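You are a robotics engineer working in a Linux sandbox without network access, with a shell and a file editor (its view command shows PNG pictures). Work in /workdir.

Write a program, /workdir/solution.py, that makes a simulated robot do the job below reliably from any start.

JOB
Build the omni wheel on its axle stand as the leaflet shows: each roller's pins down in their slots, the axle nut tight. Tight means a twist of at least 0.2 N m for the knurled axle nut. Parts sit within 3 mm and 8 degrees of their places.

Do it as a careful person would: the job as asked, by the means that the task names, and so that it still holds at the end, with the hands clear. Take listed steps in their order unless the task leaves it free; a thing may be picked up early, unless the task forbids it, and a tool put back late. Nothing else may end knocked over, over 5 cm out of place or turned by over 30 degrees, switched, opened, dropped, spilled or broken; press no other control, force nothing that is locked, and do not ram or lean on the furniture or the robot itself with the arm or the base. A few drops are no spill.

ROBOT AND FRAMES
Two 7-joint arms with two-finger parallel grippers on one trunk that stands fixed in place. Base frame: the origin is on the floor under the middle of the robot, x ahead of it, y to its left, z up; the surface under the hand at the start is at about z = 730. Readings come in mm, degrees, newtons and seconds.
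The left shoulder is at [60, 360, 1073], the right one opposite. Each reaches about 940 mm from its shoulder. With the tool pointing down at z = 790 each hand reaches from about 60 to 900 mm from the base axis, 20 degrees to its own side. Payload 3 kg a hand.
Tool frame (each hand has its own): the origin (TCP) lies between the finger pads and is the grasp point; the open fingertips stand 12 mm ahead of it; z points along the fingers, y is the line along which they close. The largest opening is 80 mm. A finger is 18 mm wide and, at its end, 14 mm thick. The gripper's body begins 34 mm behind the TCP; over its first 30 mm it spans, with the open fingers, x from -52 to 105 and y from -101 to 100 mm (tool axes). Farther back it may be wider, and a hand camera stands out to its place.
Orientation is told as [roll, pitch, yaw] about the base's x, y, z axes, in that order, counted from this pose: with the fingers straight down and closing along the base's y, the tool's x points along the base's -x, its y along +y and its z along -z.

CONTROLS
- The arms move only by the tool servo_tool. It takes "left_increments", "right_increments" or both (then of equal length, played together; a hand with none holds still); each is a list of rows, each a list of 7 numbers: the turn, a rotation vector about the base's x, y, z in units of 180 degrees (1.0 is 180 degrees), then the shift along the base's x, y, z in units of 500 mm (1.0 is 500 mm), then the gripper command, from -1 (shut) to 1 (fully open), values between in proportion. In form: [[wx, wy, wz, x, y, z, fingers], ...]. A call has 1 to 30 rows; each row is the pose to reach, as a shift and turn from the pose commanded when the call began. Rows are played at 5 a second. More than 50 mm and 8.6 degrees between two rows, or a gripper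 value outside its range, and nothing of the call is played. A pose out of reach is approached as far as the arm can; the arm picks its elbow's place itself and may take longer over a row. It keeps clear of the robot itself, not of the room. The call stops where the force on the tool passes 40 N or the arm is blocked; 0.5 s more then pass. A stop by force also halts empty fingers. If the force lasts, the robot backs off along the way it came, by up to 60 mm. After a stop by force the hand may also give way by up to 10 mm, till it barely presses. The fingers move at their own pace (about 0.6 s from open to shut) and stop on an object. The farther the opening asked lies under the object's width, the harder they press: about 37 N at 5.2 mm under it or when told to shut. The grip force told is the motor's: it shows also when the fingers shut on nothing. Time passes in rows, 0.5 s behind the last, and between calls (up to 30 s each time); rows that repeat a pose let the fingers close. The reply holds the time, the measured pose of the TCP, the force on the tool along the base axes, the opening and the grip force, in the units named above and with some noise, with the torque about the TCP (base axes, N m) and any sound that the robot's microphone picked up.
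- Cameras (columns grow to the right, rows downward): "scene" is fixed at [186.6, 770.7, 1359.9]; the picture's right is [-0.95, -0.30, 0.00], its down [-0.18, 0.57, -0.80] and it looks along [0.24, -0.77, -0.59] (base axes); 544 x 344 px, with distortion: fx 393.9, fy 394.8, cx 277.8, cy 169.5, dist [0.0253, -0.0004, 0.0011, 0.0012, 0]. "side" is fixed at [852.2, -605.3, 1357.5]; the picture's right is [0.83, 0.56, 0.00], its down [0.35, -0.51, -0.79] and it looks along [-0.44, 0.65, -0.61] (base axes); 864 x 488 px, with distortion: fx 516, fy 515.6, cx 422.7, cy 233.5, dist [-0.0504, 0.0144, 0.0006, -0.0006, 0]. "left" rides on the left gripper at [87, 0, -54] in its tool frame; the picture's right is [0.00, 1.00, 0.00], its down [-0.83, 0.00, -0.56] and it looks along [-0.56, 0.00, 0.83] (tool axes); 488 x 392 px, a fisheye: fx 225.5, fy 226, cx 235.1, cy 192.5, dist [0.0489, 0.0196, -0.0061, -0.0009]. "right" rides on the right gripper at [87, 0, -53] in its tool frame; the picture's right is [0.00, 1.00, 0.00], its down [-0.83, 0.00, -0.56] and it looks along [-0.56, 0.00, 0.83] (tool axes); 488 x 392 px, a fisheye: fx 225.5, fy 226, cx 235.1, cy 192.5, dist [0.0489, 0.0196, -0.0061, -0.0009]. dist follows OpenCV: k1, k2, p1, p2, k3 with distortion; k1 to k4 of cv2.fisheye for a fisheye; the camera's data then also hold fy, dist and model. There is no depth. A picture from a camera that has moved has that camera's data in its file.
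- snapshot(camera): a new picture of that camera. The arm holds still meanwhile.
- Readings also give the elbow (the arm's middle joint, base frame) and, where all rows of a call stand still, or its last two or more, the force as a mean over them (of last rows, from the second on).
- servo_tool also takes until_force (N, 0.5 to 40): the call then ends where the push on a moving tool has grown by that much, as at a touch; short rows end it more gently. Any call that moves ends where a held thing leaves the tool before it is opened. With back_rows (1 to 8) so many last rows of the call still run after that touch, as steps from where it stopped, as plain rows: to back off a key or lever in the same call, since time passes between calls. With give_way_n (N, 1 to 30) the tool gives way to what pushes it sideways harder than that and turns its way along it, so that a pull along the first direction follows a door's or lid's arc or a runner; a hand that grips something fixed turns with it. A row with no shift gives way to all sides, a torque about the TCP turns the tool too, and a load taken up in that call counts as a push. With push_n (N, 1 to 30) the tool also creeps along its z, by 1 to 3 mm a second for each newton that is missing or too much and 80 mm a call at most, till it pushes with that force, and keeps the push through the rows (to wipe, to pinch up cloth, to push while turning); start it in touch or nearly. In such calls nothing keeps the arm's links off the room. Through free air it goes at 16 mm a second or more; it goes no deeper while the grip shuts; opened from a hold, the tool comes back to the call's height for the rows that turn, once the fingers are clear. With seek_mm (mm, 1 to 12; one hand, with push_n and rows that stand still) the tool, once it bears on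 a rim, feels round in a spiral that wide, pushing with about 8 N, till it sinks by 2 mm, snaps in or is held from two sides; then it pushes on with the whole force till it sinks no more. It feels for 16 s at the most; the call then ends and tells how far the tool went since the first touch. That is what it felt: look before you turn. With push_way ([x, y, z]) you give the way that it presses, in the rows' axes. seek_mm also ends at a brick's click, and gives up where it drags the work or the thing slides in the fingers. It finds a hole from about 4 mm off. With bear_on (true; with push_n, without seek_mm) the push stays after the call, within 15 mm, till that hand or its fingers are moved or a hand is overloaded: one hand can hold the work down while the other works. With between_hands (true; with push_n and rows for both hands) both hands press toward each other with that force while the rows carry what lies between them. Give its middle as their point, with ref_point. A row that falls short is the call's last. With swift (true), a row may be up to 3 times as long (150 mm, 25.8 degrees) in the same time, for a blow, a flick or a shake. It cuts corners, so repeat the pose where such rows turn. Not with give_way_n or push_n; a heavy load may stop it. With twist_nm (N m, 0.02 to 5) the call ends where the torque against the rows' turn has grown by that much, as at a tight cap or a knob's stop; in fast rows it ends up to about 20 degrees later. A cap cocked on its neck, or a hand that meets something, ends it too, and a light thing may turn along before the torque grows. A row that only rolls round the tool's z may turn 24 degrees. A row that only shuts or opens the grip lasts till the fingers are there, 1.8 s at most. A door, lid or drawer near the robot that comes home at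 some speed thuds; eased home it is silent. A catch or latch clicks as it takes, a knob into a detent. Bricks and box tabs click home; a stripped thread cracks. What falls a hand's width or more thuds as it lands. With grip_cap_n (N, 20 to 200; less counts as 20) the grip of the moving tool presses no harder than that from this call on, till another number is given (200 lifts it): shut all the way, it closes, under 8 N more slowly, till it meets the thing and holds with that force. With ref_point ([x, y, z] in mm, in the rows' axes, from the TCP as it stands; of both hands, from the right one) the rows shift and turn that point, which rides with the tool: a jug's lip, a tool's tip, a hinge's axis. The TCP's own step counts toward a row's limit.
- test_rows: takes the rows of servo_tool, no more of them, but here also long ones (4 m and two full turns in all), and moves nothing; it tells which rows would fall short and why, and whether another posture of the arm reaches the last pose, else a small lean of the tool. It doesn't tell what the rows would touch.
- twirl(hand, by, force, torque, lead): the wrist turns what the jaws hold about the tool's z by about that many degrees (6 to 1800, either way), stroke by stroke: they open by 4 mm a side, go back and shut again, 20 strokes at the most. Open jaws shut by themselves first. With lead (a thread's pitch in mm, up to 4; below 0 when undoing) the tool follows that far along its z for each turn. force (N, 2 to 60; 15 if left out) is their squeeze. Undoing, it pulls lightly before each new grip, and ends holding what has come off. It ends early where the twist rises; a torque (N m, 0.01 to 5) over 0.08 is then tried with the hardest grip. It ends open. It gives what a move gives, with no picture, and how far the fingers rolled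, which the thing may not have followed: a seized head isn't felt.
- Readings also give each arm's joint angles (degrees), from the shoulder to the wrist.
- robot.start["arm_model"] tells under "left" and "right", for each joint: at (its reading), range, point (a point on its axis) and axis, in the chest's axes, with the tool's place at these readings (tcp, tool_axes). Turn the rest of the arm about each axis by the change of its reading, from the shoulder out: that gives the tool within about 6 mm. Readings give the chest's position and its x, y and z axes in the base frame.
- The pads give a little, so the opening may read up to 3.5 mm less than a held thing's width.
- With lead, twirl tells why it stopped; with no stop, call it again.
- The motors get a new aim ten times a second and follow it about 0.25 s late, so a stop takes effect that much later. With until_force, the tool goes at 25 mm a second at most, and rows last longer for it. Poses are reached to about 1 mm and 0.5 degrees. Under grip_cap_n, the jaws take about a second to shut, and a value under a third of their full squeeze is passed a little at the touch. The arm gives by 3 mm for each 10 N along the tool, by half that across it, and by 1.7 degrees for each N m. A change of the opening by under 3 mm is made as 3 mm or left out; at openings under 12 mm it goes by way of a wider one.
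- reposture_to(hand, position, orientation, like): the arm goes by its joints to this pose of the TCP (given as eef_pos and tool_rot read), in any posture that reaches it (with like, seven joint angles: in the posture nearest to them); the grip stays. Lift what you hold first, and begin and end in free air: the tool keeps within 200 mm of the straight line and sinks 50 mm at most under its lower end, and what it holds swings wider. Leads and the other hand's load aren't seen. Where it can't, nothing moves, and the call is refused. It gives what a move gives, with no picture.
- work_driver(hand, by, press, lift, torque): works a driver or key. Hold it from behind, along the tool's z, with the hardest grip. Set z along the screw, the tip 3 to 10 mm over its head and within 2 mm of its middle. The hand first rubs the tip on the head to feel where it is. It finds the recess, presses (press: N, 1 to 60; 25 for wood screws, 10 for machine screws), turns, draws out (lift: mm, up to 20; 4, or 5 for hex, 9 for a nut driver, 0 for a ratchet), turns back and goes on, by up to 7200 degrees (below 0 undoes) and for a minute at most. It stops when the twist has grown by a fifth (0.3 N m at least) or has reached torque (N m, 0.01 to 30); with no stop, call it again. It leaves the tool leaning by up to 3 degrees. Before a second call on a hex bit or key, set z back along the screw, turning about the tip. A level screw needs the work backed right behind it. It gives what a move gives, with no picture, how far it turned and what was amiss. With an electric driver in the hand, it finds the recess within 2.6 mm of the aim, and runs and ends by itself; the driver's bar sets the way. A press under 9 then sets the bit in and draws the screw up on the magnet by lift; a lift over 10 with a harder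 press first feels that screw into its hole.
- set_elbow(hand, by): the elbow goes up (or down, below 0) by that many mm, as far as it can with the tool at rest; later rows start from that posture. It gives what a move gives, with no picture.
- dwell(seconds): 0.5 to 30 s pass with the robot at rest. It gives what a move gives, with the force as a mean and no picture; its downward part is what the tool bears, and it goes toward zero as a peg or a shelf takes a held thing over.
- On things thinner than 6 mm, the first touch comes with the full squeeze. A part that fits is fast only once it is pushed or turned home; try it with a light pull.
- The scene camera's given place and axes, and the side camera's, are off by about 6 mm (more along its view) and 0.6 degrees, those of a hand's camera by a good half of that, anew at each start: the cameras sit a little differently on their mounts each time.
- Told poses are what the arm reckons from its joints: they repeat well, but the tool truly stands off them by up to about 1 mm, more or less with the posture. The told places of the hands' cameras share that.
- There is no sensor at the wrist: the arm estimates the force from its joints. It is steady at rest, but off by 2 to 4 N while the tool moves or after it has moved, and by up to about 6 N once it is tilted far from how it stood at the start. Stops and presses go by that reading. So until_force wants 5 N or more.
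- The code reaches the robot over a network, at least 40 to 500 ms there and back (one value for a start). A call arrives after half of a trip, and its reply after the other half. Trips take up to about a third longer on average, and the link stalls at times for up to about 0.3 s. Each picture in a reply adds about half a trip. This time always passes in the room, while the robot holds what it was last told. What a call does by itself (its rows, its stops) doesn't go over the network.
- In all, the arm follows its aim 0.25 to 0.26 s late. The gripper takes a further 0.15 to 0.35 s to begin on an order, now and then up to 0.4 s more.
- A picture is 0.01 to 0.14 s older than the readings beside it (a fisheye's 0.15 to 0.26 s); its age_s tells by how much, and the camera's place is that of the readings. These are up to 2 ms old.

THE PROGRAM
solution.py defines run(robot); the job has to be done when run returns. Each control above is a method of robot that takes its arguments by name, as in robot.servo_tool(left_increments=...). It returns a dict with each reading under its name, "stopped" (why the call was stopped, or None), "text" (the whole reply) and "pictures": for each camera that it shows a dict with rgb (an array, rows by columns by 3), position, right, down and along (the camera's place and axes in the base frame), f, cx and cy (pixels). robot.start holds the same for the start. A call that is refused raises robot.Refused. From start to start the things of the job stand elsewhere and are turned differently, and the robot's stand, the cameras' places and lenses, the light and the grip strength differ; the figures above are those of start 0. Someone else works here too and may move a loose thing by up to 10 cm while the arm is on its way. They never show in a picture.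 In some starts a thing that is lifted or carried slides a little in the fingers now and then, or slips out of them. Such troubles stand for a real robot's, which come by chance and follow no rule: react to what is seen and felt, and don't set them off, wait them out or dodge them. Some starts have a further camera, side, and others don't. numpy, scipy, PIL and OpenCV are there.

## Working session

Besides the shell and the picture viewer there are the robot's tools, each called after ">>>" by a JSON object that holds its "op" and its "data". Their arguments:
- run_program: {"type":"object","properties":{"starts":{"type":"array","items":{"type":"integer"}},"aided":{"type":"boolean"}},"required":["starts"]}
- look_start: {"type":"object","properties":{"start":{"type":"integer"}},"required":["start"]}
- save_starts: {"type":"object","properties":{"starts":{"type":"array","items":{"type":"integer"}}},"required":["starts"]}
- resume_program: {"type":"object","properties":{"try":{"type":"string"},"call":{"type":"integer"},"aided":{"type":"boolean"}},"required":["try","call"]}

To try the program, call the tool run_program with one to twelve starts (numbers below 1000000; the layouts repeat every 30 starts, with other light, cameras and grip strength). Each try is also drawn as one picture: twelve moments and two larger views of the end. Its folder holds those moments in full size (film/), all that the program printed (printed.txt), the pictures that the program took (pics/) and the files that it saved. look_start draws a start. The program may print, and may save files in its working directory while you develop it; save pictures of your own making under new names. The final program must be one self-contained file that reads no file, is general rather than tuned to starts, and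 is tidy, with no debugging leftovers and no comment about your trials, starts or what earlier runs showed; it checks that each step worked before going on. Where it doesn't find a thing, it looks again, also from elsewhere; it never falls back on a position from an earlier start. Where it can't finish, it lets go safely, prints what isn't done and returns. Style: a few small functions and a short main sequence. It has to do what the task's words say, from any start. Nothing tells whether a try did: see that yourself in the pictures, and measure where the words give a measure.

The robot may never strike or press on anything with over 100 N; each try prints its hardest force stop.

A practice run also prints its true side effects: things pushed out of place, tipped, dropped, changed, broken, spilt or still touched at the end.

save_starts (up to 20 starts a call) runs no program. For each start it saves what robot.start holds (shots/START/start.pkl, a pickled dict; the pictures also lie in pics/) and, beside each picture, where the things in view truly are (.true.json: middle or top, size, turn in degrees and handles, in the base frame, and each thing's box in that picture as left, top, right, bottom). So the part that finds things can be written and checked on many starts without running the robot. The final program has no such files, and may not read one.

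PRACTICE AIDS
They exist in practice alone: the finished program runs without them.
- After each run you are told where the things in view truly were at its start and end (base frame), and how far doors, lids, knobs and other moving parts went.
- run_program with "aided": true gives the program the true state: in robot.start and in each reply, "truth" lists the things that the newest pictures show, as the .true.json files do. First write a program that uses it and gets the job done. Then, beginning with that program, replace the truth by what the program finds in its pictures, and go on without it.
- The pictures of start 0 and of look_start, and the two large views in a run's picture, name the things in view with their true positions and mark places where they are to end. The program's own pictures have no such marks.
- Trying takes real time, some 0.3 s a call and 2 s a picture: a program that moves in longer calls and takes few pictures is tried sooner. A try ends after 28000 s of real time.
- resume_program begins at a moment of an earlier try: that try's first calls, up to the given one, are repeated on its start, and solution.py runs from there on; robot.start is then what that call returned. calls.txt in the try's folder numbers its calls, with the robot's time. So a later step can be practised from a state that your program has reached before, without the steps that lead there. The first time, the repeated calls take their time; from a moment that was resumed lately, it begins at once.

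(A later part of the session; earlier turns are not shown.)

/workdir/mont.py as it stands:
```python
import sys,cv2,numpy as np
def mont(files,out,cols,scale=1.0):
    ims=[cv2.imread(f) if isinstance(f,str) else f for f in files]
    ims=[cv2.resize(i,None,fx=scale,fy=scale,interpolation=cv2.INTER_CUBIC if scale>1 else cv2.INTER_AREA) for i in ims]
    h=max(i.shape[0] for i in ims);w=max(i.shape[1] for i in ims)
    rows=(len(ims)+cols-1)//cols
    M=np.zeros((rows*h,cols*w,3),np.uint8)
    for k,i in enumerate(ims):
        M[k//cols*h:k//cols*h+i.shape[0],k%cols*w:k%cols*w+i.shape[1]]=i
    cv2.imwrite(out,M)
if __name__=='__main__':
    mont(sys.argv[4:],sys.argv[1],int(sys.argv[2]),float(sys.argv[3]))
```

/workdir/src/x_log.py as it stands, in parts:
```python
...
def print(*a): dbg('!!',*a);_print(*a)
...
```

```bash
cd /workdir; cat show.py lib.py; grep -n '!!' runs/027_start9/log.txt; grep -A60 'slipped' runs/027_start2/log.txt | grep -vE 'step|elbow|wheel|held' | tail -32 | cut -c1-170
```

```text
import sys,pickle,cv2
from mont import mont
run=sys.argv[1];import glob
D=pickle.load(open(glob.glob(f'runs/{run}/views.pkl')[0],'rb'))
if len(sys.argv)<3: print(' '.join(f"{i}:{d['tag']}" for i,d in enumerate(D)));sys.exit()
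idx=eval(sys.argv[2]);y0,y1,x0,x1=eval(sys.argv[3]) if len(sys.argv)>3 else (0,392,0,488);sc=float(sys.argv[4]) if len(sys.argv)>4 else 1
ims=[]
for i in idx:
    im=cv2.resize(D[i]['pic']['rgb'][y0:y1,x0:x1,::-1],None,fx=sc,fy=sc,interpolation=cv2.INTER_CUBIC);cv2.putText(im,f"{i} {D[i]['tag']}",(4,16),0,.55,(0,255,255),1);ims.append(im)
mont(ims,'v/a.jpg',min(len(ims),max(1,int(1960//ims[0].shape[1]))))
import glob,json,pickle,os
for f in sorted(glob.glob('/workdir/src/[a-w]_*.py')): exec(compile(open(f).read(),f,'exec'))
def S(T):
    e=Rotation.from_matrix(T[:3,:3]).as_euler('xyz',degrees=True)
    return f"[{T[0,3]:.1f} {T[1,3]:.1f} {T[2,3]:.1f} | r{e[0]:.1f} p{e[1]:.1f} y{e[2]:.1f}]"
def SA(T):
    return f"[{T[0,3]:.1f} {T[1,3]:.1f} {T[2,3]:.1f} | tilt {tilt(T):.1f} head {heading(T[:3,2]):.1f}]"
def start_views(s):
    d=pickle.load(open(f'/workdir/shots/{s}/start.pkl','rb'))
    vs=[View(d['pictures'][n],pose(d[n+'_eef_pos']),80,np.eye(4)) for n in ('left','right')]
    D={}
    for f in glob.glob(f'/workdir/shots/{s}/pics/*.true.json'):
        for t in json.load(open(f))['things']: D.setdefault(t['name'],{})[tuple(t.get('centre',[0]))]=t
    return vs,{k:list(v.values()) for k,v in D.items()}
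def load(run):
    D=pickle.load(open(glob.glob(f'/workdir/runs/{run}/views.pkl')[0],'rb'));vs=[]
    for i,d in enumerate(D):
        v=View(d['pic'],d['hand'],d['gap'],d['mount']);v.tag,v.truth,v.n=d['tag'],d['truth'],i;vs.append(v)
    return vs
def truths(vs):
    D={}
    for v in vs:
        for t in v.truth or []: D.setdefault(t['name'],{})[tuple(np.round(np.array(t.get('centre',[0]))/4))]=t
    return {k:list(v.values()) for k,v in D.items()}
SET=[30, 35, 38, 41, 42, 44, 45, 48, 49, 54, 32, 39]
def draw(v,items,centre,size=(200,150),sc=3):
    p=np.round(v.project(np.array(centre,float))).astype(int);o=p-np.array(size)//2
    im=cv2.warpAffine(v.picture['rgb'][...,::-1].copy(),np.array([[sc,0,-o[0]*sc],[0,sc,-o[1]*sc]],float),(int(size[0]*sc),int(size[1]*sc)),flags=cv2.INTER_CUBIC)
    im=(255*(im/255.)**.7).astype(np.uint8)
    for k,(sh,T) in enumerate(items):
        pts=v.match(sh,T,2,[x for j,x in enumerate(items) if j!=k])[0]
        for q in (v.project(carry(T,pts))-o)*sc: cv2.circle(im,tuple(np.int32(q*4)),3,[(0,255,0),(255,0,255),(0,0,255)][min(k,2)],-1,shift=2)
    return im
PARTS={p.name:p for p in (STAND,CARRIER,DOUBLE,COVER,NUT,ROLLER,RACK)}
def dbg(*a): pass
def load(run):
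    D=pickle.load(open(glob.glob(f'/workdir/runs/{run}/views.pkl')[0],'rb'));vs=[]
    P=lambda l:[(PARTS[n],T) for n,T in l]
    for i,d in enumerate(D):
        v=View(d['pic'],d['hand'],d['gap'],d['mount'],P(d.get('load',[])));v.tag,v.truth,v.n,v.call=d['tag'],d['truth'],i,d.get('call')
        v.wheel,v.things=P(d.get('wheel',[])),P(d.get('things',[]));vs.append(v)
    return vs
from mont import mont
117:204 !! mounting the roller: it slipped out of the fingers
223:371 !! mounting the roller: it slipped out of the fingers
255:443 !! mounting the roller: it slipped out of the fingers
287:568 !! Stopped: the roller isn't to be found. Not mounted: roller, cover, axle nut.
376 !! mounting the roller: it slipped out of the fingers
383 locate double carrier 70 [344.9 326.2 778.5 | r0.3 p-0.1 y10.1] 0.71 true [344.0, 326.0, 788.0] y-80.0 t0
389 locate roller 73 [378.2 -53.3 752.6 | r15.4 p0.0 y7.8] 0.18 true [407.0, -54.0, 752.0] y23.0 t169
390   JOINTS right [420.0 -620.1 1059.8 | r0.1 p0.3 y0.0] [ 42 -51 -66 135 -46  77   1]
407 locate roller 80 [332.3 52.5 740.1 | r5.3 p0.0 y10.7] 0.36 true [407.0, -54.0, 752.0] y23.0 t169
413 locate roller 83 [331.8 54.3 741.9 | r6.5 p0.0 y10.4] 0.43 true [407.0, -54.0, 752.0] y23.0 t169
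413 plan roller right [331.8 54.3 756.0 | r0.0 p0.0 y10.4] 0 20.0
414   JOINTS left [420.3 619.7 1060.0 | r-0.0 p0.1 y0.4] [ 32 -37 -61 137 -34  68  -8]
419  pre 86 [-1.4  1.4 -0.   0.   0.  -0.2] 0.39
424  reach 0.4 F[-2.7, -1.7, 1.8] Tz 0.09 gf 0.1 t 660.6
425  gap 0.0 [ 0.  -0.   0.4  0.1 -0.1  0.2]
426 !! mounting the roller: it slipped out of the fingers
435 locate double carrier 87 [344.9 326.2 778.8 | r0.1 p-0.1 y10.1] 0.72 true [344.0, 326.0, 788.0] y-80.0 t0
441 locate roller 90 [335.9 52.7 735.7 | r14.1 p0.0 y5.2] 0.34 true [407.0, -54.0, 752.0] y23.0 t169
460 locate roller 97 [331.9 52.9 741.2 | r4.4 p0.0 y10.0] 0.39 true [407.0, -54.0, 752.0] y23.0 t169
466 locate roller 100 [332.4 53.1 741.0 | r10.7 p0.0 y4.0] 0.42 true [407.0, -54.0, 752.0] y23.0 t169
466 !! mounting the roller: there is no room to take it
467   JOINTS left [420.2 619.8 1060.4 | r-0.1 p0.2 y0.2] [ 32 -37 -61 137 -34  68  -8]
476 locate double carrier 103 [345.0 326.1 778.7 | r0.1 p-0.1 y10.1] 0.72 true [344.0, 326.0, 788.0] y-80.0 t0
482 locate roller 106 [332.7 51.5 741.6 | r15.4 p0.0 y3.3] 0.36 true [407.0, -54.0, 752.0] y23.0 t169
484   JOINTS right [420.3 -620.0 1060.3 | r0.1 p0.1 y-0.2] [ 27 -33 -57 137 -30  65 -12]
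500 locate roller 113 [333.5 52.3 738.0 | r-9.4 p0.0 y4.1] 0.34 true [407.0, -54.0, 752.0] y23.0 t169
506 locate roller 116 [332.1 56.7 743.4 | r7.3 p0.0 y7.0] 0.39 true [407.0, -54.0, 752.0] y23.0 t169
507   JOINTS left [420.6 619.9 1060.4 | r0.0 p0.5 y0.1] [ 35 -40 -62 136 -37  70  -6]
524 locate roller 123 [335.7 51.7 736.8 | r3.8 p0.0 y3.0] 0.28 true [407.0, -54.0, 752.0] y23.0 t169
531 locate roller 126 [336.1 128.2 737.0 | r-6.2 p0.0 y-2.7] 0.31 true [351.0, 287.0, 774.0] y-80.0 t11
549 locate roller 133 [333.9 52.6 738.0 | r1.0 p0.0 y-178.5] 0.34 true [407.0, -54.0, 752.0] y23.0 t169
555 locate roller 136 [333.9 54.8 738.0 | r-0.8 p0.0 y-1.0] 0.35 true [407.0, -54.0, 752.0] y23.0 t169
556   JOINTS left [420.6 620.3 1060.1 | r-0.0 p0.4 y0.4] [ 29 -34 -59 137 -31  66 -11]
575 locate roller 143 [336.0 52.8 736.3 | r10.4 p0.0 y6.1] 0.31 true [407.0, -54.0, 752.0] y23.0 t169
582 locate roller 146 [307.0 262.8 754.7 | r7.7 p0.0 y4.9] 0.23 true [351.0, 287.0, 774.0] y-80.0 t11
585 !! Stopped: the roller isn't to be found. Not mounted: roller, roller, cover, axle nut.
```

```bash
cd /workdir; grep -vE 'step|elbow|JOINTS' runs/027_start1/log.txt | sed -n '18,110p' | cut -c1-150
```

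```text
115  held 40 [-0.  -0.   0.2 -0.  -0.1  0. ] 0.83 30.5
115  wheel [ 0.3  0.4 -0.7  0.3 -0.3  0. ] 0.62
126  lower 35.4 F[-2.5, 2.8, 10.5] Tz 0.07 gf 26.0 t 213.9
128  held 41 [ 0.  -0.  -0.1  0.1  0.  -0. ] 0.83 30.5
128  wheel [ 0.1 -0.1 -1.   0.1 -0.2  0. ] 0.62
139  lower 35.5 F[-6.0, 4.8, 10.2] Tz 0.11 gf 26.0 t 225.9
141  held 42 [ 0.1 -0.1 -0.  -0.1  0.1 -0.1] 0.84 30.5
141  wheel [-0.4 -0.2 -0.4  0.  -0.4 -0. ] 0.63
152  lower 20.7 F[-2.5, 4.0, 6.2] Tz 0.19 gf 26.3 t 238.1
154  held 43 [ 0.3  0.  -0.   0.1 -0.1  0. ] 0.84 30.5
154  wheel [ 1.1  0.1 -0.8  0.2 -0.3 -0. ] 0.61
165  lower 35.5 F[-2.5, 2.1, 8.2] Tz 0.13 gf 26.2 t 250.4
167  held 44 [-0.2 -0.  -0.  -0.1 -0.  -0.1] 0.83 30.5
167  wheel [-0.8  0.  -0.1 -0.  -0.4 -0. ] 0.69
177  lower 32.2 F[-3.6, 5.9, 9.3] Tz 0.1 gf 25.9 t 261.9
179  held 45 [-0.2  0.  -0.   0.2  0.   0.1] 0.83 30.5
179  wheel [ 0.8 -0.  -1.   0.1 -0.2  0. ] 0.62
182  lower 49.5 F[-1.3, 2.4, 6.6] Tz 0.04 gf 26.0 t 266.5
184  held 46 [ 0.1  0.1  0.1 -0.1 -0.  -0.1] 0.84 30.5
184  wheel [ 0.3  0.5 -1.3  0.3 -0.4 -0. ] 0.63
204  lower -0.3 F[1.0, 1.7, 0.5] Tz 0.05 gf 26.0 t 287.0
207  seated 47 [ 0.  -0.6  0.2 -0.1 -0.1 -0.2] 0.83 true [467.0, -21.0, 771.0] y58.0 t0 [ 52  26  -8 125   7  30 -24]
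207 plan roller left [517.7 -88.6 768.9 | r0.0 p0.0 y-90.6] 0 9.0
209  pre 48 [ 1.   0.8 -0.  -0.  -0.  -0.1] 0.26
209 !! mounting the roller: it isn't where it was
215 locate roller carrier 49 [466.0 -21.5 764.1 | r-0.0 p-0.2 y58.0] 0.76 true [467.0, -21.0, 771.0] y58.0 t0
221 locate roller 52 [488.0 -134.3 751.5 | r-8.3 p0.0 y-4.7] 0.24 true [518.0, -131.0, 753.0] y-90.0 t11
241 locate roller 59 [615.3 -263.0 756.0 | r8.0 p0.0 y90.2] 0.37 true [617.0, -257.0, 753.0] y-90.0 t11
248 locate roller 62 [616.2 -131.9 748.5 | r-14.3 p0.0 y92.0] 0.4 true [618.0, -131.0, 753.0] y-90.0 t11
248 plan roller right [612.3 -132.0 763.9 | r-14.3 p0.0 y92.0] 0 19.5
251  pre 65 [ 1.1  5.   0.   0.   0.  -6.3] 0.36
256  reach 3.5 F[-5.1, -1.6, 8.1] Tz 0.39 gf 0.9 t 369.1
265  reach 1.8 F[-4.1, 0.6, 5.2] Tz 0.2 gf 2.3 t 378.0
266  gap 38.6 [-1.5  0.1  1.2 -0.5  0.2  0.3]
269  held 66 [-11.3   0.8   3.4  -0.4  -0.3   2.3] 0.89 31.1
269  wheel [-5.6 -0.7  4.3 -0.2 -0.3  0. ] 0.79
271  held 67 [ 0.1 -0.   0.   0.1  0.   0.1] 0.55 31.1
271  wheel [-0.6  1.1  4.8 -0.   0.4 -0.1] 0.79
280  lower 3.0 F[-1.9, -2.0, 6.4] Tz 0.09 gf 25.5 t 400.8
282  held 68 [-0.2 -0.2 -0.4  0.8  0.2 -0.6] 0.6 31.1
282  wheel [-0.  -0.2  4.6 -0.2 -0.2  0.3] 0.84
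289  lower 6.5 F[-1.3, -2.4, 7.0] Tz -0.03 gf 26.1 t 408.9
291  held 69 [ 0.1  0.1  0.5 -0.7  0.2  0.5] 0.58 31.1
291  wheel [ 0.2 -0.2  4.7 -0.2 -0.1  0.4] 0.84
300  lower 2.9 F[-0.1, 2.0, 5.5] Tz 0.28 gf 25.9 t 418.8
302  held 70 [-0.1  0.1 -0.2  0.5  0.1 -0.8] 0.67 31.1
302  wheel [-0.2  0.7  4.3 -0.2 -0.1 -0. ] 0.83
311  lower 2.7 F[-2.1, -2.8, 6.9] Tz 0.1 gf 26.3 t 428.9
313  held 71 [ 0.1  0.  -0.1  0.6  0.   0.6] 0.59 31.1
313  wheel [-0.3 -0.5  4.5 -0.2 -0.1  2.2] 0.84
322  lower 2.6 F[-1.7, -2.5, 6.2] Tz 0.11 gf 26.0 t 439.0
324  held 72 [-0.  -0.1  0.1 -0.5 -0.1  0.4] 0.6 31.1
324  wheel [-0.3  0.3  4.3 -0.2 -0.1 -1.4] 0.82
329  lower 6.9 F[-1.5, -4.8, 8.8] Tz 0.03 gf 26.1 t 445.2
331  held 73 [ 0.1 -0.1 -0.1 -0.2  0.   0. ] 0.58 31.1
331  wheel [ 0.6  0.2  4.5 -0.1 -0.1  0. ] 0.84
339  lower 7.6 F[-0.4, -0.6, 7.7] Tz 0.27 gf 26.2 t 454.2
339 !! mounting the roller: it doesn't go into its seat
339 aside [493.0 214.0 765.6 | r0.0 p-0.3 y90.0] -15.3
352 locate roller carrier 74 [465.1 -24.2 761.4 | r-0.2 p-5.9 y58.0] 0.26 true [466.0, -22.0, 771.0] y59.0 t0
370 locate roller carrier 81 [465.4 -22.2 764.1 | r-0.2 p-0.2 y58.6] 0.78 true [466.0, -22.0, 771.0] y59.0 t0
376 locate roller 84 [492.4 209.4 750.7 | r0.0 p0.0 y92.9] 0.77 true [493.0, 209.0, 752.0] y-87.0 t11
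376 plan roller left [492.4 209.4 768.0 | r0.0 p0.0 y-87.1] 0 117.1
379  pre 87 [-0.6  0.6 -0.  -0.   0.  -1.6] 0.7
388  reach 0.1 F[0.6, -0.1, 0.3] Tz 0.15 gf 0.1 t 530.7
389  gap 31.1 [-0.4 -0.3  0.   0.  -0.3 -0. ]
392  held 88 [ 1.9 -0.9 -0.4 -3.  -0.   1.8] 1.0 31.1
392  wheel [ 0.1 -0.1 -0.3 -0.1 -0.3 -0.2] 0.73
394  held 89 [-0.1 -0.1  0.3 -1.   0.  -0.5] 0.54 31.1
394  wheel [ 0.  -0.2 -0.  -0.1  0.1  0.3] 0.82
403  lower 0.4 F[-0.3, 0.7, 0.6] Tz 0.18 gf 25.9 t 548.9
406  wheel [ 0.5  0.4 -0.4 -0.  -0.  -0.2] 0.76
406  seated 90 [-0.4  0.8 -0.2 -0.  -0.1  0.6] 0.81 true [487.0, 12.0, 774.0] y-121.0 t11 [ 41  24  -2 130   1  21 -54]
406 plan roller left [517.5 -130.4 759.0 | r0.0 p0.0 y-0.6] 100 3.7
408  pre 91 [ 0.4 -0.   0.  -0.  -0.   0.6] 0.66
417  reach -0.2 F[-0.8, 1.3, -0.3] Tz 0.01 gf 0.1 t 566.2
418  gap 18.6 [-0.6 -0.5 -0.3 -0.3 -0.1 -0. ]
419 aside [693.0 14.0 758.8 | r0.0 p0.0 y-15.0] -9.7
433 locate roller 92 [693.1 13.5 752.4 | r0.7 p0.0 y74.5] 0.63 true [694.0, 13.0, 752.0] y-105.0 t11
433 plan roller left [693.1 13.5 768.0 | r0.0 p0.0 y-105.5] 0 65.5
436  pre 95 [ 0.   2.4 -0.   0.   0.  -1.6] 0.54
443  reach -0.5 F[-0.5, 1.4, -0.7] Tz 0.11 gf 0.1 t 604.5
444  gap 31.1 [ 0.  -0.3 -0.6  0.1 -0.3 -0. ]
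448  held 96 [ 1.6 -1.   0.3 -2.  -0.   0.8] 0.99 31.1
448  wheel [ 0.2 -0.2 -0.1 -0.1 -0.  -0.1] 0.68
450  held 97 [-0.1  0.2  0.2 -0.   0.2  0.2] 0.62 31.1
450  wheel [-0.2  0.2  0.3 -0.   0.   0.2] 0.81
459  lower 0.5 F[0.5, 1.3, 0.7] Tz 0.01 gf 26.0 t 624.1
462  wheel [ 0.2  0.5  0.4  0.2 -0.2 -0.5] 0.73
462  seated 98 [-0.4 -0.2  0.3  0.1 -0.  -0.1] 0.74 true [433.0, -1.0, 774.0] y-31.0 t11 [ 50  22  -5 133   0  25 -17]
462 plan roller left [517.3 -130.6 768.9 | r0.0 p0.0 y-90.6] 0 9.0
464  pre 99 [ 0.1 -1.5 -0.  -0.   0.   1.5] 0.31
473  reach 0.0 F[-0.2, 0.8, -0.8] Tz 0.14 gf 0.0 t 639.6
```

```bash
cd /workdir; grep -vE 'step|elbow|JOINTS' runs/027_start1/log.txt | sed -n '1,17p' | cut -c1-190; grep -h -E 'calibrate|locate roller rack' runs/027_*/log.txt | cut -c1-170; python3 show.py 027_start1 | cut -c1-600
```

```text
16 calibrate left cover [696.4 137.6 742.2 | r-0.2 p-0.5 y52.6] [-3.83  1.34  6.18  0.16  0.19  0.24] [0.88, 0.88, 0.39]
23 calibrate left roller carrier [495.1 292.5 742.3 | r0.1 p-0.1 y75.4] [-4.03  1.45  6.77  0.16 -0.    0.09] [0.78, 0.78, 0.82]
32 calibrate right roller rack [616.6 -196.3 741.8 | r0.6 p-2.5 y-0.7] [-2.99  0.02 -3.12 -0.25  1.24  0.91] [0.18, 0.37, 0.43]
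39 calibrate right roller rack [512.8 -191.4 742.3 | r-0.1 p-0.3 y-0.6] [ 0.52 -1.9   3.93 -0.12  0.27  0.18] [0.28, 0.63, 0.61]
47 calibrate right roller carrier [495.2 292.8 742.2 | r-0.1 p-0.2 y75.4] [0. 0. 0. 0. 0. 0.] [0.79, 0.8, 0.83]
54 locate roller rack 19 [516.9 -193.4 742.3 | r-0.1 p-0.1 y-0.6] 0.67 
64 locate roller rack 22 [615.3 -195.2 742.6 | r-0.3 p6.6 y-0.6] 0.36 
82 locate roller rack 29 [517.1 -151.6 742.3 | r-0.1 p-0.1 y-0.6] 0.65 
88 locate axle stand 32 [464.5 -21.1 742.2 | r0.3 p-0.0 y148.0] 0.69 true [466.0, -21.0, 785.0] y-31.0 t0
94 locate roller carrier 35 [494.8 292.6 742.0 | r-0.1 p-0.2 y75.4] 0.79 true [496.0, 293.0, 749.0] y76.0 t0
94 plan roller carrier left [494.8 292.6 758.9 | r0.0 p0.0 y-14.6] 0 49.0
96  pre 38 [ 0.  -0.1 -0.1  0.  -0.1  0. ] 0.8
99  reach 9.4 F[-1.6, 1.4, 7.4] Tz 0.0 gf 0.0 t 184.1
108  reach 0.3 F[-0.4, 2.6, 0.4] Tz 0.21 gf 0.0 t 192.8
109  gap 30.5 [-0.1  0.6  0.4  0.4  0.5 -0. ]
113  held 39 [-0.6 -0.5 -0.  -0.1 -0.4  0.1] 0.86 30.5
113  wheel [ 1.5 -0.1 -0.9  0.1 -0.2 -0. ] 0.67
16 calibrate left cover [696.4 137.6 742.2 | r-0.2 p-0.5 y52.6] [-3.83  1.34  6.18  0.16  0.19  0.24] [0.88, 0.88, 0.39]
23 calibrate left roller carrier [495.1 292.5 742.3 | r0.1 p-0.1 y75.4] [-4.03  1.45  6.77  0.16 -0.    0.09] [0.78, 0.78, 0.82]
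32 calibrate right roller rack [616.6 -196.3 741.8 | r0.6 p-2.5 y-0.7] [-2.99  0.02 -3.12 -0.25  1.24  0.91] [0.18, 0.37, 0.43]
39 calibrate right roller rack [512.8 -191.4 742.3 | r-0.1 p-0.3 y-0.6] [ 0.52 -1.9   3.93 -0.12  0.27  0.18] [0.28, 0.63, 0.61]
47 calibrate right roller carrier [495.2 292.8 742.2 | r-0.1 p-0.2 y75.4] [0. 0. 0. 0. 0. 0.] [0.79, 0.8, 0.83]
54 locate roller rack 19 [516.9 -193.4 742.3 | r-0.1 p-0.1 y-0.6] 0.67 
64 locate roller rack 22 [615.3 -195.2 742.6 | r-0.3 p6.6 y-0.6] 0.36 
82 locate roller rack 29 [517.1 -151.6 742.3 | r-0.1 p-0.1 y-0.6] 0.65 
17 calibrate left roller rack [393.7 -184.3 742.0 | r0.0 p0.1 y0.7] [-4.26 -1.19 -1.01 -0.    0.12  0.18] [0.73, 0.8, 0.72]
26 calibrate right roller rack [497.4 -181.4 741.4 | r-0.0 p0.2 y0.1] [-2.87  3.93 -9.44 -0.34  0.24  0.22] [0.74, 0.65, 0.23]
33 calibrate right roller rack [397.1 -182.4 741.4 | r0.2 p0.6 y0.0] [-3.11  2.91 -9.42 -0.65  0.49  0.39] [0.77, 0.64, 0.27]
43 calibrate right roller carrier [360.5 50.9 741.4 | r-0.1 p-0.0 y50.7] [ 1.79  4.3  -9.04 -0.08  0.13  0.07] [0.75, 0.76, 0.75]
50 locate roller rack 16 [494.2 -183.5 741.2 | r-0.1 p0.1 y0.1] 0.72 
57 locate roller rack 19 [394.3 -184.4 741.9 | r-0.1 p0.6 y0.1] 0.69 
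16 calibrate left cover [709.9 264.8 742.0 | r-0.1 p0.0 y15.5] [ 0.6  -0.82  1.77 -0.17  0.02 -0.05] [0.88, 0.52, 0.89]
23 calibrate left roller rack [491.6 -136.0 742.1 | r0.0 p-0.0 y-0.9] [ 0.37 -0.79  1.41 -0.2   0.07  0.04] [0.76, 0.74, 0.74]
33 calibrate right roller rack [591.0 -139.0 741.7 | r-0.1 p-0.0 y-1.5] [ 0.37 -3.96 -7.   -0.19  0.08  0.01] [0.78, 0.72, 0.69]
40 locate roller rack 13 [491.0 -137.0 742.0 | r-0.2 p0.0 y-1.5] 0.74 
46 locate roller rack 16 [591.1 -139.2 741.8 | r-0.1 p0.0 y-1.5] 0.71 
16 calibrate left cover [687.8 181.4 741.8 | r0.2 p0.2 y11.4] [-2.71 -3.7  -5.88 -0.17 -0.13 -0.02] [0.88, 0.83, 0.89]
26 calibrate right roller carrier [417.1 141.4 741.5 | r-0.0 p0.0 y3.0] [-0.61  0.52 -6.21  0.01  0.12 -0.01] [0.75, 0.71, 0.74]
32 locate roller rack 10 [592.5 -230.2 740.2 | r-0.5 p-0.0 y0.5] 0.74 
38 locate roller rack 13 [492.4 -231.4 741.2 | r-0.3 p0.1 y0.5] 0.75 
16 calibrate left roller rack [491.1 -66.2 741.6 | r-0.0 p0.7 y-4.2] [ -0.66  -1.88 -10.03  -0.34   0.19   0.14] [0.29, 0.28, 0.41]
23 calibrate left roller rack [390.1 -61.7 742.1 | r0.1 p-0.1 y-4.0] [-4.49  0.1   2.48  0.41 -0.03  0.07] [0.25, 0.65, 0.74]
30 calibrate left cover [578.8 179.3 742.0 | r0.1 p0.0 y25.3] [-2.75  2.87  4.8   0.38  0.09  0.07] [0.91, 0.88, 0.91]
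39 calibrate right roller rack [493.3 -65.8 742.3 | r-0.1 p-0.1 y-3.8] [ 0.7  -0.59  4.27  0.31 -0.09 -0.09] [0.71, 0.66, 0.72]
46 locate roller rack 16 [493.2 -66.4 742.1 | r0.1 p0.2 y176.1] 0.7 
53 locate roller rack 19 [393.5 -59.2 742.1 | r0.1 p0.0 y176.1] 0.67 
16 calibrate left roller carrier [602.6 394.9 741.7 | r-0.1 p0.0 y20.8] [ 3.66 -0.63 -6.59 -0.13  0.17  0.11] [0.76, 0.77, 0.78]
25 calibrate right roller rack [500.1 -98.5 741.8 | r-0.3 p-0.1 y-0.4] [-1.45  1.69 -3.58 -0.39  0.01  0.04] [0.66, 0.73, 0.68]
31 locate roller rack 10 [500.1 -98.6 741.4 | r-0.3 p-0.1 y-0.5] 0.71 
37 locate roller rack 13 [600.0 -99.2 741.6 | r-0.4 p-0.1 y-0.4] 0.7 
18 calibrate left roller rack [402.3 -113.3 742.1 | r0.1 p0.0 y-0.6] [0.75 0.56 1.42 0.02 0.42 0.28] [0.75, 0.76, 0.75]
29 calibrate right roller rack [503.4 -114.7 742.2 | r0.0 p-0.1 y-0.7] [-0.42 -3.37  2.25 -0.21 -0.47 -0.31] [0.75, 0.71, 0.71]
36 locate roller rack 10 [503.4 -114.7 742.5 | r-0.1 p0.1 y-0.7] 0.65 
43 locate roller rack 13 [403.4 -114.0 742.4 | r-0.0 p0.0 y-0.7] 0.71 
17 calibrate left roller rack [452.3 -110.1 741.9 | r-0.1 p-0.3 y-1.1] [ 1.67 -0.66 -2.21 -0.74  0.   -0.03] [0.34, 0.37, 0.73]
24 calibrate left cover [565.1 146.8 742.0 | r0.2 p0.0 y78.8] [-2.37  0.9  -1.24 -0.41  0.12 -0.03] [0.91, 0.89, 0.87]
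33 calibrate right roller rack [452.9 -115.3 741.5 | r-0.0 p-0.0 y-2.0] [ 3.720e+00 -1.110e+00 -1.184e+01  2.700e-01 -1.000e-02 -8.000e-02] [0.76, 0.74, 0.72]
40 locate roller rack 13 [452.8 -115.5 741.8 | r-0.1 p0.0 y-2.0] 0.75 
48 locate roller rack 16 [353.0 -112.8 741.4 | r0.0 p-0.0 y-2.0] 0.71 
17 calibrate left roller rack [437.1 -152.0 742.0 | r0.1 p-0.3 y-1.4] [ 1.18  0.6  -0.07 -0.21 -0.15 -0.13] [0.33, 0.32, 0.72]
24 calibrate left roller rack [537.3 -154.6 742.0 | r0.1 p-0.3 y-1.4] [ 1.77  0.98  0.18 -0.3  -0.22 -0.19] [0.31, 0.38, 0.73]
31 calibrate left roller carrier [432.0 87.0 741.9 | r-0.0 p-0.2 y73.6] [-0.41  5.21  2.77  0.   -0.14 -0.11] [0.77, 0.7, 0.75]
41 calibrate right roller rack [538.1 -158.8 741.9 | r0.1 p0.1 y-1.3] [ 2.27 -2.32 -3.15 -0.15  0.27  0.13] [0.71, 0.57, 0.34]
48 calibrate right roller rack [439.4 -150.4 741.9 | r0.1 p-0.0 y-1.3] [-2.62  0.87 -1.01 -0.19  0.17  0.16] [0.77, 0.28, 0.32]
55 calibrate right roller carrier [431.5 87.1 741.9 | r-0.1 p-0.1 y73.7] [-1.29 -2.16 -2.84 -0.08 -0.    0.09] [0.7, 0.64, 0.71]
61 locate roller rack 22 [441.3 -153.5 741.8 | r0.1 p-0.1 y-1.4] 0.69 
68 locate roller rack 25 [541.2 -155.9 741.9 | r0.0 p0.0 y-1.4] 0.72 
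16 calibrate left cover [647.9 212.1 742.3 | r0.1 p0.2 y8.0] [-0.5   0.32  5.65 -0.02  0.04  0.02] [0.85, 0.85, 0.87]
25 calibrate right roller rack [547.0 -97.0 741.8 | r-0.1 p0.2 y-1.6] [-1.34 -1.81 -5.33 -0.35  0.28  0.23] [0.76, 0.75, 0.64]
32 locate roller rack 10 [447.2 -94.5 742.0 | r-0.3 p-0.0 y-1.6] 0.71 
38 locate roller rack 13 [547.2 -97.5 741.6 | r-0.1 p-0.0 y-1.6] 0.73 
16 calibrate left cover [611.8 272.0 742.3 | r0.1 p0.0 y81.9] [ 0.38  2.23  3.53 -0.01  0.21  0.08] [0.92, 0.89, 0.9]
25 calibrate right roller rack [434.0 -123.6 741.9 | r-0.1 p0.0 y1.9] [ 1.91 -0.88 -1.62  0.2   0.19  0.13] [0.77, 0.73, 0.74]
32 locate roller rack 10 [434.1 -123.5 742.1 | r0.0 p-0.0 y1.8] 0.74 
39 locate roller rack 13 [534.2 -120.0 741.6 | r-0.0 p-0.0 y1.9] 0.78 
18 calibrate left roller rack [408.7 -121.9 741.9 | r0.0 p-0.3 y-0.8] [-3.19  0.46 -1.55 -0.61  0.32  0.29] [0.26, 0.68, 0.71]
25 calibrate left roller rack [508.6 -123.4 741.9 | r0.0 p-0.2 y-0.8] [-3.11  0.32 -1.81 -0.52  0.36  0.29] [0.28, 0.62, 0.72]
31 calibrate left roller carrier [489.3 352.7 741.9 | r0.1 p0.0 y9.1] [-0.8   3.61  0.   -0.37  0.38  0.23] [0.77, 0.78, 0.79]
41 calibrate right cover [383.9 209.0 742.1 | r-0.0 p-0.1 y37.2] [ 0.62 -3.68 -0.71 -0.2  -0.28 -0.2 ] [0.86, 0.76, 0.83]
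47 locate roller rack 16 [412.2 -119.2 742.1 | r-0.1 p0.2 y-0.5] 0.7 
53 locate roller rack 19 [512.2 -120.7 742.1 | r-0.0 p0.3 y-0.5] 0.69 
0:sweep 1:sweep 2:sweep 3:sweep 4:circle 5:circle 6:circle 7:circle 8:circle 9:circle 10:circle 11:circle 12:circle 13:circle 14:circle 15:circle 16:circle 17:circle 18:circle 19:circle 20:circle 21:circle 22:circle 23:circle 24:circle 25:sweep 26:sweep 27:sweep 28:sweep 29:circle 30:circle 31:circle 32:circle 33:circle 34:circle 35:circle 36:circle 37:circle 38:pick 39:check_load 40:check_load 41:check_load 42:check_load 43:check_load 44:check_load 45:check_load 46:check_load 47:release 48:pick 49:circle 50:circle 51:circle 52:circle 53:circle 54:circle 55:sweep 56:sweep 57:sweep 58:sweep 59:
```

```bash
cd /workdir; cat > ins.py <<'E'
import sys,glob
for f in sorted(sum((glob.glob(f'runs/{r}_*/log.txt') for r in sys.argv[1:]),[])):
    o=[]
    for l in open(f):
        w=l.split()
        if len(w)<3: continue
        if w[1]=='plan': o.append(' '+{'roller':'r','double':'D','cover':'V','axle':'N'}[w[2]] if w[3]!='carrier' or w[2]=='double' else ' C')
        if w[1]=='reach' and float(w[2])>=2.3: o.append(f"(p{float(w[2]):.0f})")
        if w[1]=='lower' and float(w[2])>=2.3: o.append(f"[{float(w[2]):.0f}]")
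        if w[1]=='!!': o.append('!')
    print(f.split('/')[1],''.join(o))
E
python3 ins.py 025 027; sed -n '114,130p' runs/027_start1/calls.txt | cut -c1-200; python3 show.py 027_start1 '[39,40,45,46]' '(40,392,60,430)' 1.3
```

```text
025_start0  C r r r r D r r r r[4] V N N!
025_start11  C r r r r r r D r r r r V[3] N! N! N! N! N! N! N N!
025_start15  C r r r r D r[3][3][3][3][3]! r! r[3][3][8] r r[4][3][3] r! r[16][16]! r[3][3][3] V N N!
025_start18  C r r r r D! D! D r[3][3][3] r! r[4][3][9] r r[3][4] V! V!!!!!!!!!!!
025_start6  C r r r r D r r r r V N! N!
025_start7  C r r r r!!!!!!!!!!!
027_start1  C(p9)[35][36][21][36][32][50] r! r(p4)[3][6][3][3][3][7][8]! r r r r! r! r(p6)(p6)(p6)! r(p6)(p6)(p6)! r(p6)(p6)(p6)! r(p10)(p10)(p10)! r(p5)(p5)(p5)! r! r(p6)(p6)(p6)!!
027_start12  C r r r r D r r r[2] r[3] V N!
027_start13  C(p9)(p9) r r[6][4] r[3] r D r r r[4][4][9][9][3][3][9]! r[10] r V N!
027_start14  C r r r r r D D! D[2][3][2][4][4][33] r[3] r r[3] r! r[3][2][4][3][3] V V[6][2][4][3][4] N! N(p4)(p5)(p4)! N(p6)(p6)(p6)! N N N!!
027_start16  C r r r[6][14][15]! r r r D r r r r V N[6][6]!
027_start18  C r r r r[8] D(p10) r[3][3][4][3] r r r[3] V N N!
027_start2  C r r r r D D r[4] r r! r!!!
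027_start3  C r r r r D r r r[2][3][3][3][8][2][4]! r r V N!
027_start4  C r[2] r r r r! D! D r r r r V[3][3][5][5][4] N!
027_start7  C(p10)! C r r r r D(p9)(p9) r[4] r r[3] r V N!
027_start8  C r r r[9][4] r D r r r r V N!
027_start9  C r[3] r r r! r D r[3] r r! r r!!
114 203.0 s servo_tool
115 203.1 s snapshot
116 204.2 s servo_tool
117 205.2 s servo_tool
118 206.1 s servo_tool
119 207.1 s servo_tool
120 208.1 s servo_tool
121 209.1 s servo_tool
122 210.0 s servo_tool
123 211.0 s servo_tool
124 212.0 s servo_tool
125 212.9 s servo_tool
126 213.9 s servo_tool
127 215.1 s servo_tool
128 215.1 s snapshot
129 216.2 s servo_tool
130 217.2 s servo_tool
```

View /workdir/v/a.jpg

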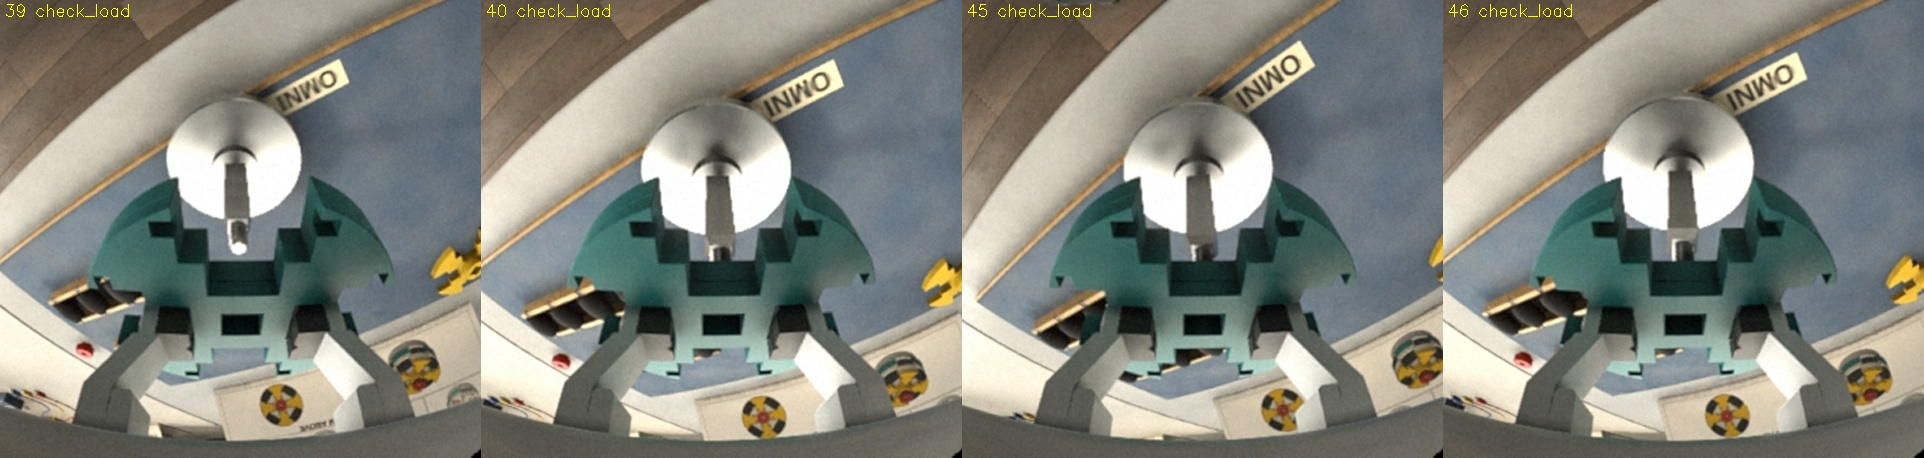

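```bash
cd /workdir; cat > ins2.py <<'E'
import sys,glob,re
for f in sorted(sum((glob.glob(f'runs/{r}_*/log.txt') for r in sys.argv[2:]),[])):
    seq=[];
    def flush():
        if sum(x.startswith('L') for x in seq)>=int(sys.argv[1]): print(f.split('/')[1],' '.join(seq))
    for l in open(f):
        w=l.replace('[',' ').replace(']',' ').replace(',',' ').split()
        if len(w)<3: continue
        if w[1]=='plan': flush();seq=[w[0],w[2],w[3]]
        if w[1]=='held': seq.append(f"h({w[3]},{w[5]})")
        if w[1]=='wheel': seq.append(f"w({w[4]})")
        if w[1]=='lower': seq.append(f"L{w[2]}/{float(w[6]):.0f} |")
        if w[1]=='seated': seq.append('ok')
    flush()
E
python3 ins2.py 4 027 025
```

```text
025_start15 247 roller right h(4.4,-3.9) w(0.9) h(0.2,-0.2) w(0.6) L2.8/9 | h(-0.2,-0.1) w(0.6) L3.0/9 | h(-0.1,0.3) w(0.6) L2.7/9 | h(-0.1,0.3) w(0.8) L2.9/6 | h(0.3,-0.1) w(0.6) L3.0/10 |
025_start15 361 roller right h(3.3,-1.5) w(0.9) h(0.3,0.) w(0.9) L3.0/10 | h(0.2,0.) w(0.8) L3.2/9 | h(-0.,-0.5) w(0.6) L8.1/7 | h(0.2,-0.3) w(0.5) L-0.3/3 | w(0.4) ok
025_start15 450 roller right h(1.5,-1.5) w(0.4) h(0.6,0.) w(0.5) L3.7/10 | h(-0.5,-0.1) w(0.2) L3.0/8 | h(0.1,-0.1) w(0.3) L3.0/9 | h(0.3,0.1) w(0.1) L0.1/1 | w(-0.1) ok
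025_start15 609 roller right h(2.5,-1.6) w(0.6) h(-0.2,0.1) w(0.4) L3.3/8 | h(-0.2,-0.2) w(0.3) L3.2/8 | h(0.1,0.) w(0.2) L3.2/6 | h(0.5,0.) w(0.5) L-0.1/3 | w(0.5) ok
025_start18 293 roller left h(1.5,-1.7) w(0.5) h(-0.5,0.2) w(0.5) L2.8/6 | h(0.5,0.2) w(0.8) L2.7/8 | h(-0.1,-0.2) w(0.8) L2.7/8 | h(-0.4,0.2) w(0.6) L-0.6/1 | w(0.6) ok
025_start18 372 roller right h(0.5,0.2) w(1.) h(0.1,-0.) w(0.7) L3.6/6 | h(0.1,-0.1) w(0.5) L3.3/6 | h(-0.1,0.2) w(0.7) L8.6/7 | h(0.4,-0.4) w(0.6) L-0.1/0 | w(0.4) ok
027_start1 94 roller carrier h(-0.6,-0.) w(-0.9) h(-0.,0.2) w(-0.7) L35.4/10 | h(0.,-0.1) w(-1.) L35.5/10 | h(0.1,-0.) w(-0.4) L20.7/6 | h(0.3,-0.) w(-0.8) L35.5/8 | h(-0.2,-0.) w(-0.1) L32.2/9 | h(-0.2,-0.) w(-1.) L49.5/7 | h(0.1,0.1) w(-1.3) L-0.3/0 | ok
027_start1 248 roller right h(-11.3,3.4) w(4.3) h(0.1,0.) w(4.8) L3.0/6 | h(-0.2,-0.4) w(4.6) L6.5/7 | h(0.1,0.5) w(4.7) L2.9/6 | h(-0.1,-0.2) w(4.3) L2.7/7 | h(0.1,-0.1) w(4.5) L2.6/6 | h(-0.,0.1) w(4.3) L6.9/9 | h(0.1,-0.1) w(4.5) L7.6/8 |
027_start13 332 roller left h(2.,-0.5) w(0.6) h(0.1,-0.5) w(0.7) L3.5/9 | h(0.2,0.1) w(0.7) L3.6/8 | h(0.4,-0.1) w(0.7) L9.1/14 | h(-0.4,-0.1) w(0.4) L9.1/12 | h(0.2,0.3) w(0.6) L3.1/7 | h(0.1,-0.4) w(0.5) L3.1/7 | h(0.2,-0.1) w(0.4) L8.9/13 |
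027_start14 286 double carrier h(-0.,-0.2) w(-0.8) h(0.4,-0.1) w(-0.7) L2.5/3 | h(-0.2,0.2) w(-0.6) L3.0/4 | h(-0.1,0.2) w(-0.5) L2.4/6 | h(0.3,-0.1) w(-0.4) L3.9/8 | h(-0.,0.4) w(-0.2) L4.3/8 | h(-0.1,-0.3) w(-0.5) L32.8/8 | h(-0.2,-0.) w(-0.7) L0.3/2 | ok
027_start14 566 roller right h(0.8,-1.3) w(0.5) h(0.4,-0.3) w(0.1) L2.6/6 | h(-0.3,0.2) w(0.1) L2.5/6 | h(0.1,0.2) w(-0.) L4.0/8 | h(-0.1,0.) w(0.1) L3.3/7 | h(0.3,-0.4) w(-0.) L3.0/6 | h(-0.5,0.2) w(0.1) L-0.0/2 | w(0.2) ok
027_start14 678 cover right h(-0.7,-0.6) w(-0.2) h(-0.1,-0.1) w(-0.3) L5.8/9 | h(0.4,-5.4) w(-0.1) L2.5/6 | h(-0.2,0.1) w(-0.3) L4.1/6 | h(-0.1,0.1) w(-0.1) L2.6/4 | h(-0.3,0.1) w(-0.1) L4.5/7 | h(-0.3,-0.3) w(-0.4) L1.1/2 | ok
027_start18 249 roller left h(2.4,-1.) w(0.8) h(-0.4,0.1) w(0.6) L3.1/7 | h(0.1,0.) w(0.7) L3.3/8 | h(0.1,-0.1) w(0.6) L3.7/7 | h(-0.,-0.2) w(0.7) L2.9/4 | h(-0.2,0.5) w(0.7) L1.3/3 | w(0.5) ok
027_start3 310 roller left h(0.6,-0.2) w(0.3) h(0.1,-0.2) w(0.3) L2.3/6 | h(0.3,-0.2) w(0.3) L2.6/9 | h(-0.2,0.1) w(0.3) L3.0/10 | h(0.1,0.1) w(0.5) L3.4/8 | h(0.,0.1) w(0.3) L7.7/11 | h(-0.2,0.4) w(0.4) L2.3/6 | h(-0.2,-0.3) w(0.4) L4.1/12 |
027_start4 444 cover left h(-0.,0.) w(0.1) h(-0.1,-0.1) w(0.2) L2.7/9 | h(0.7,0.1) w(0.1) L3.2/8 | h(-0.3,0.1) w(0.) L4.6/12 | h(0.4,-0.1) w(0.2) L4.7/12 | h(0.,-6.9) w(0.1) L3.7/10 | h(-0.2,1.1) w(0.2) L1.6/4 | ok
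```

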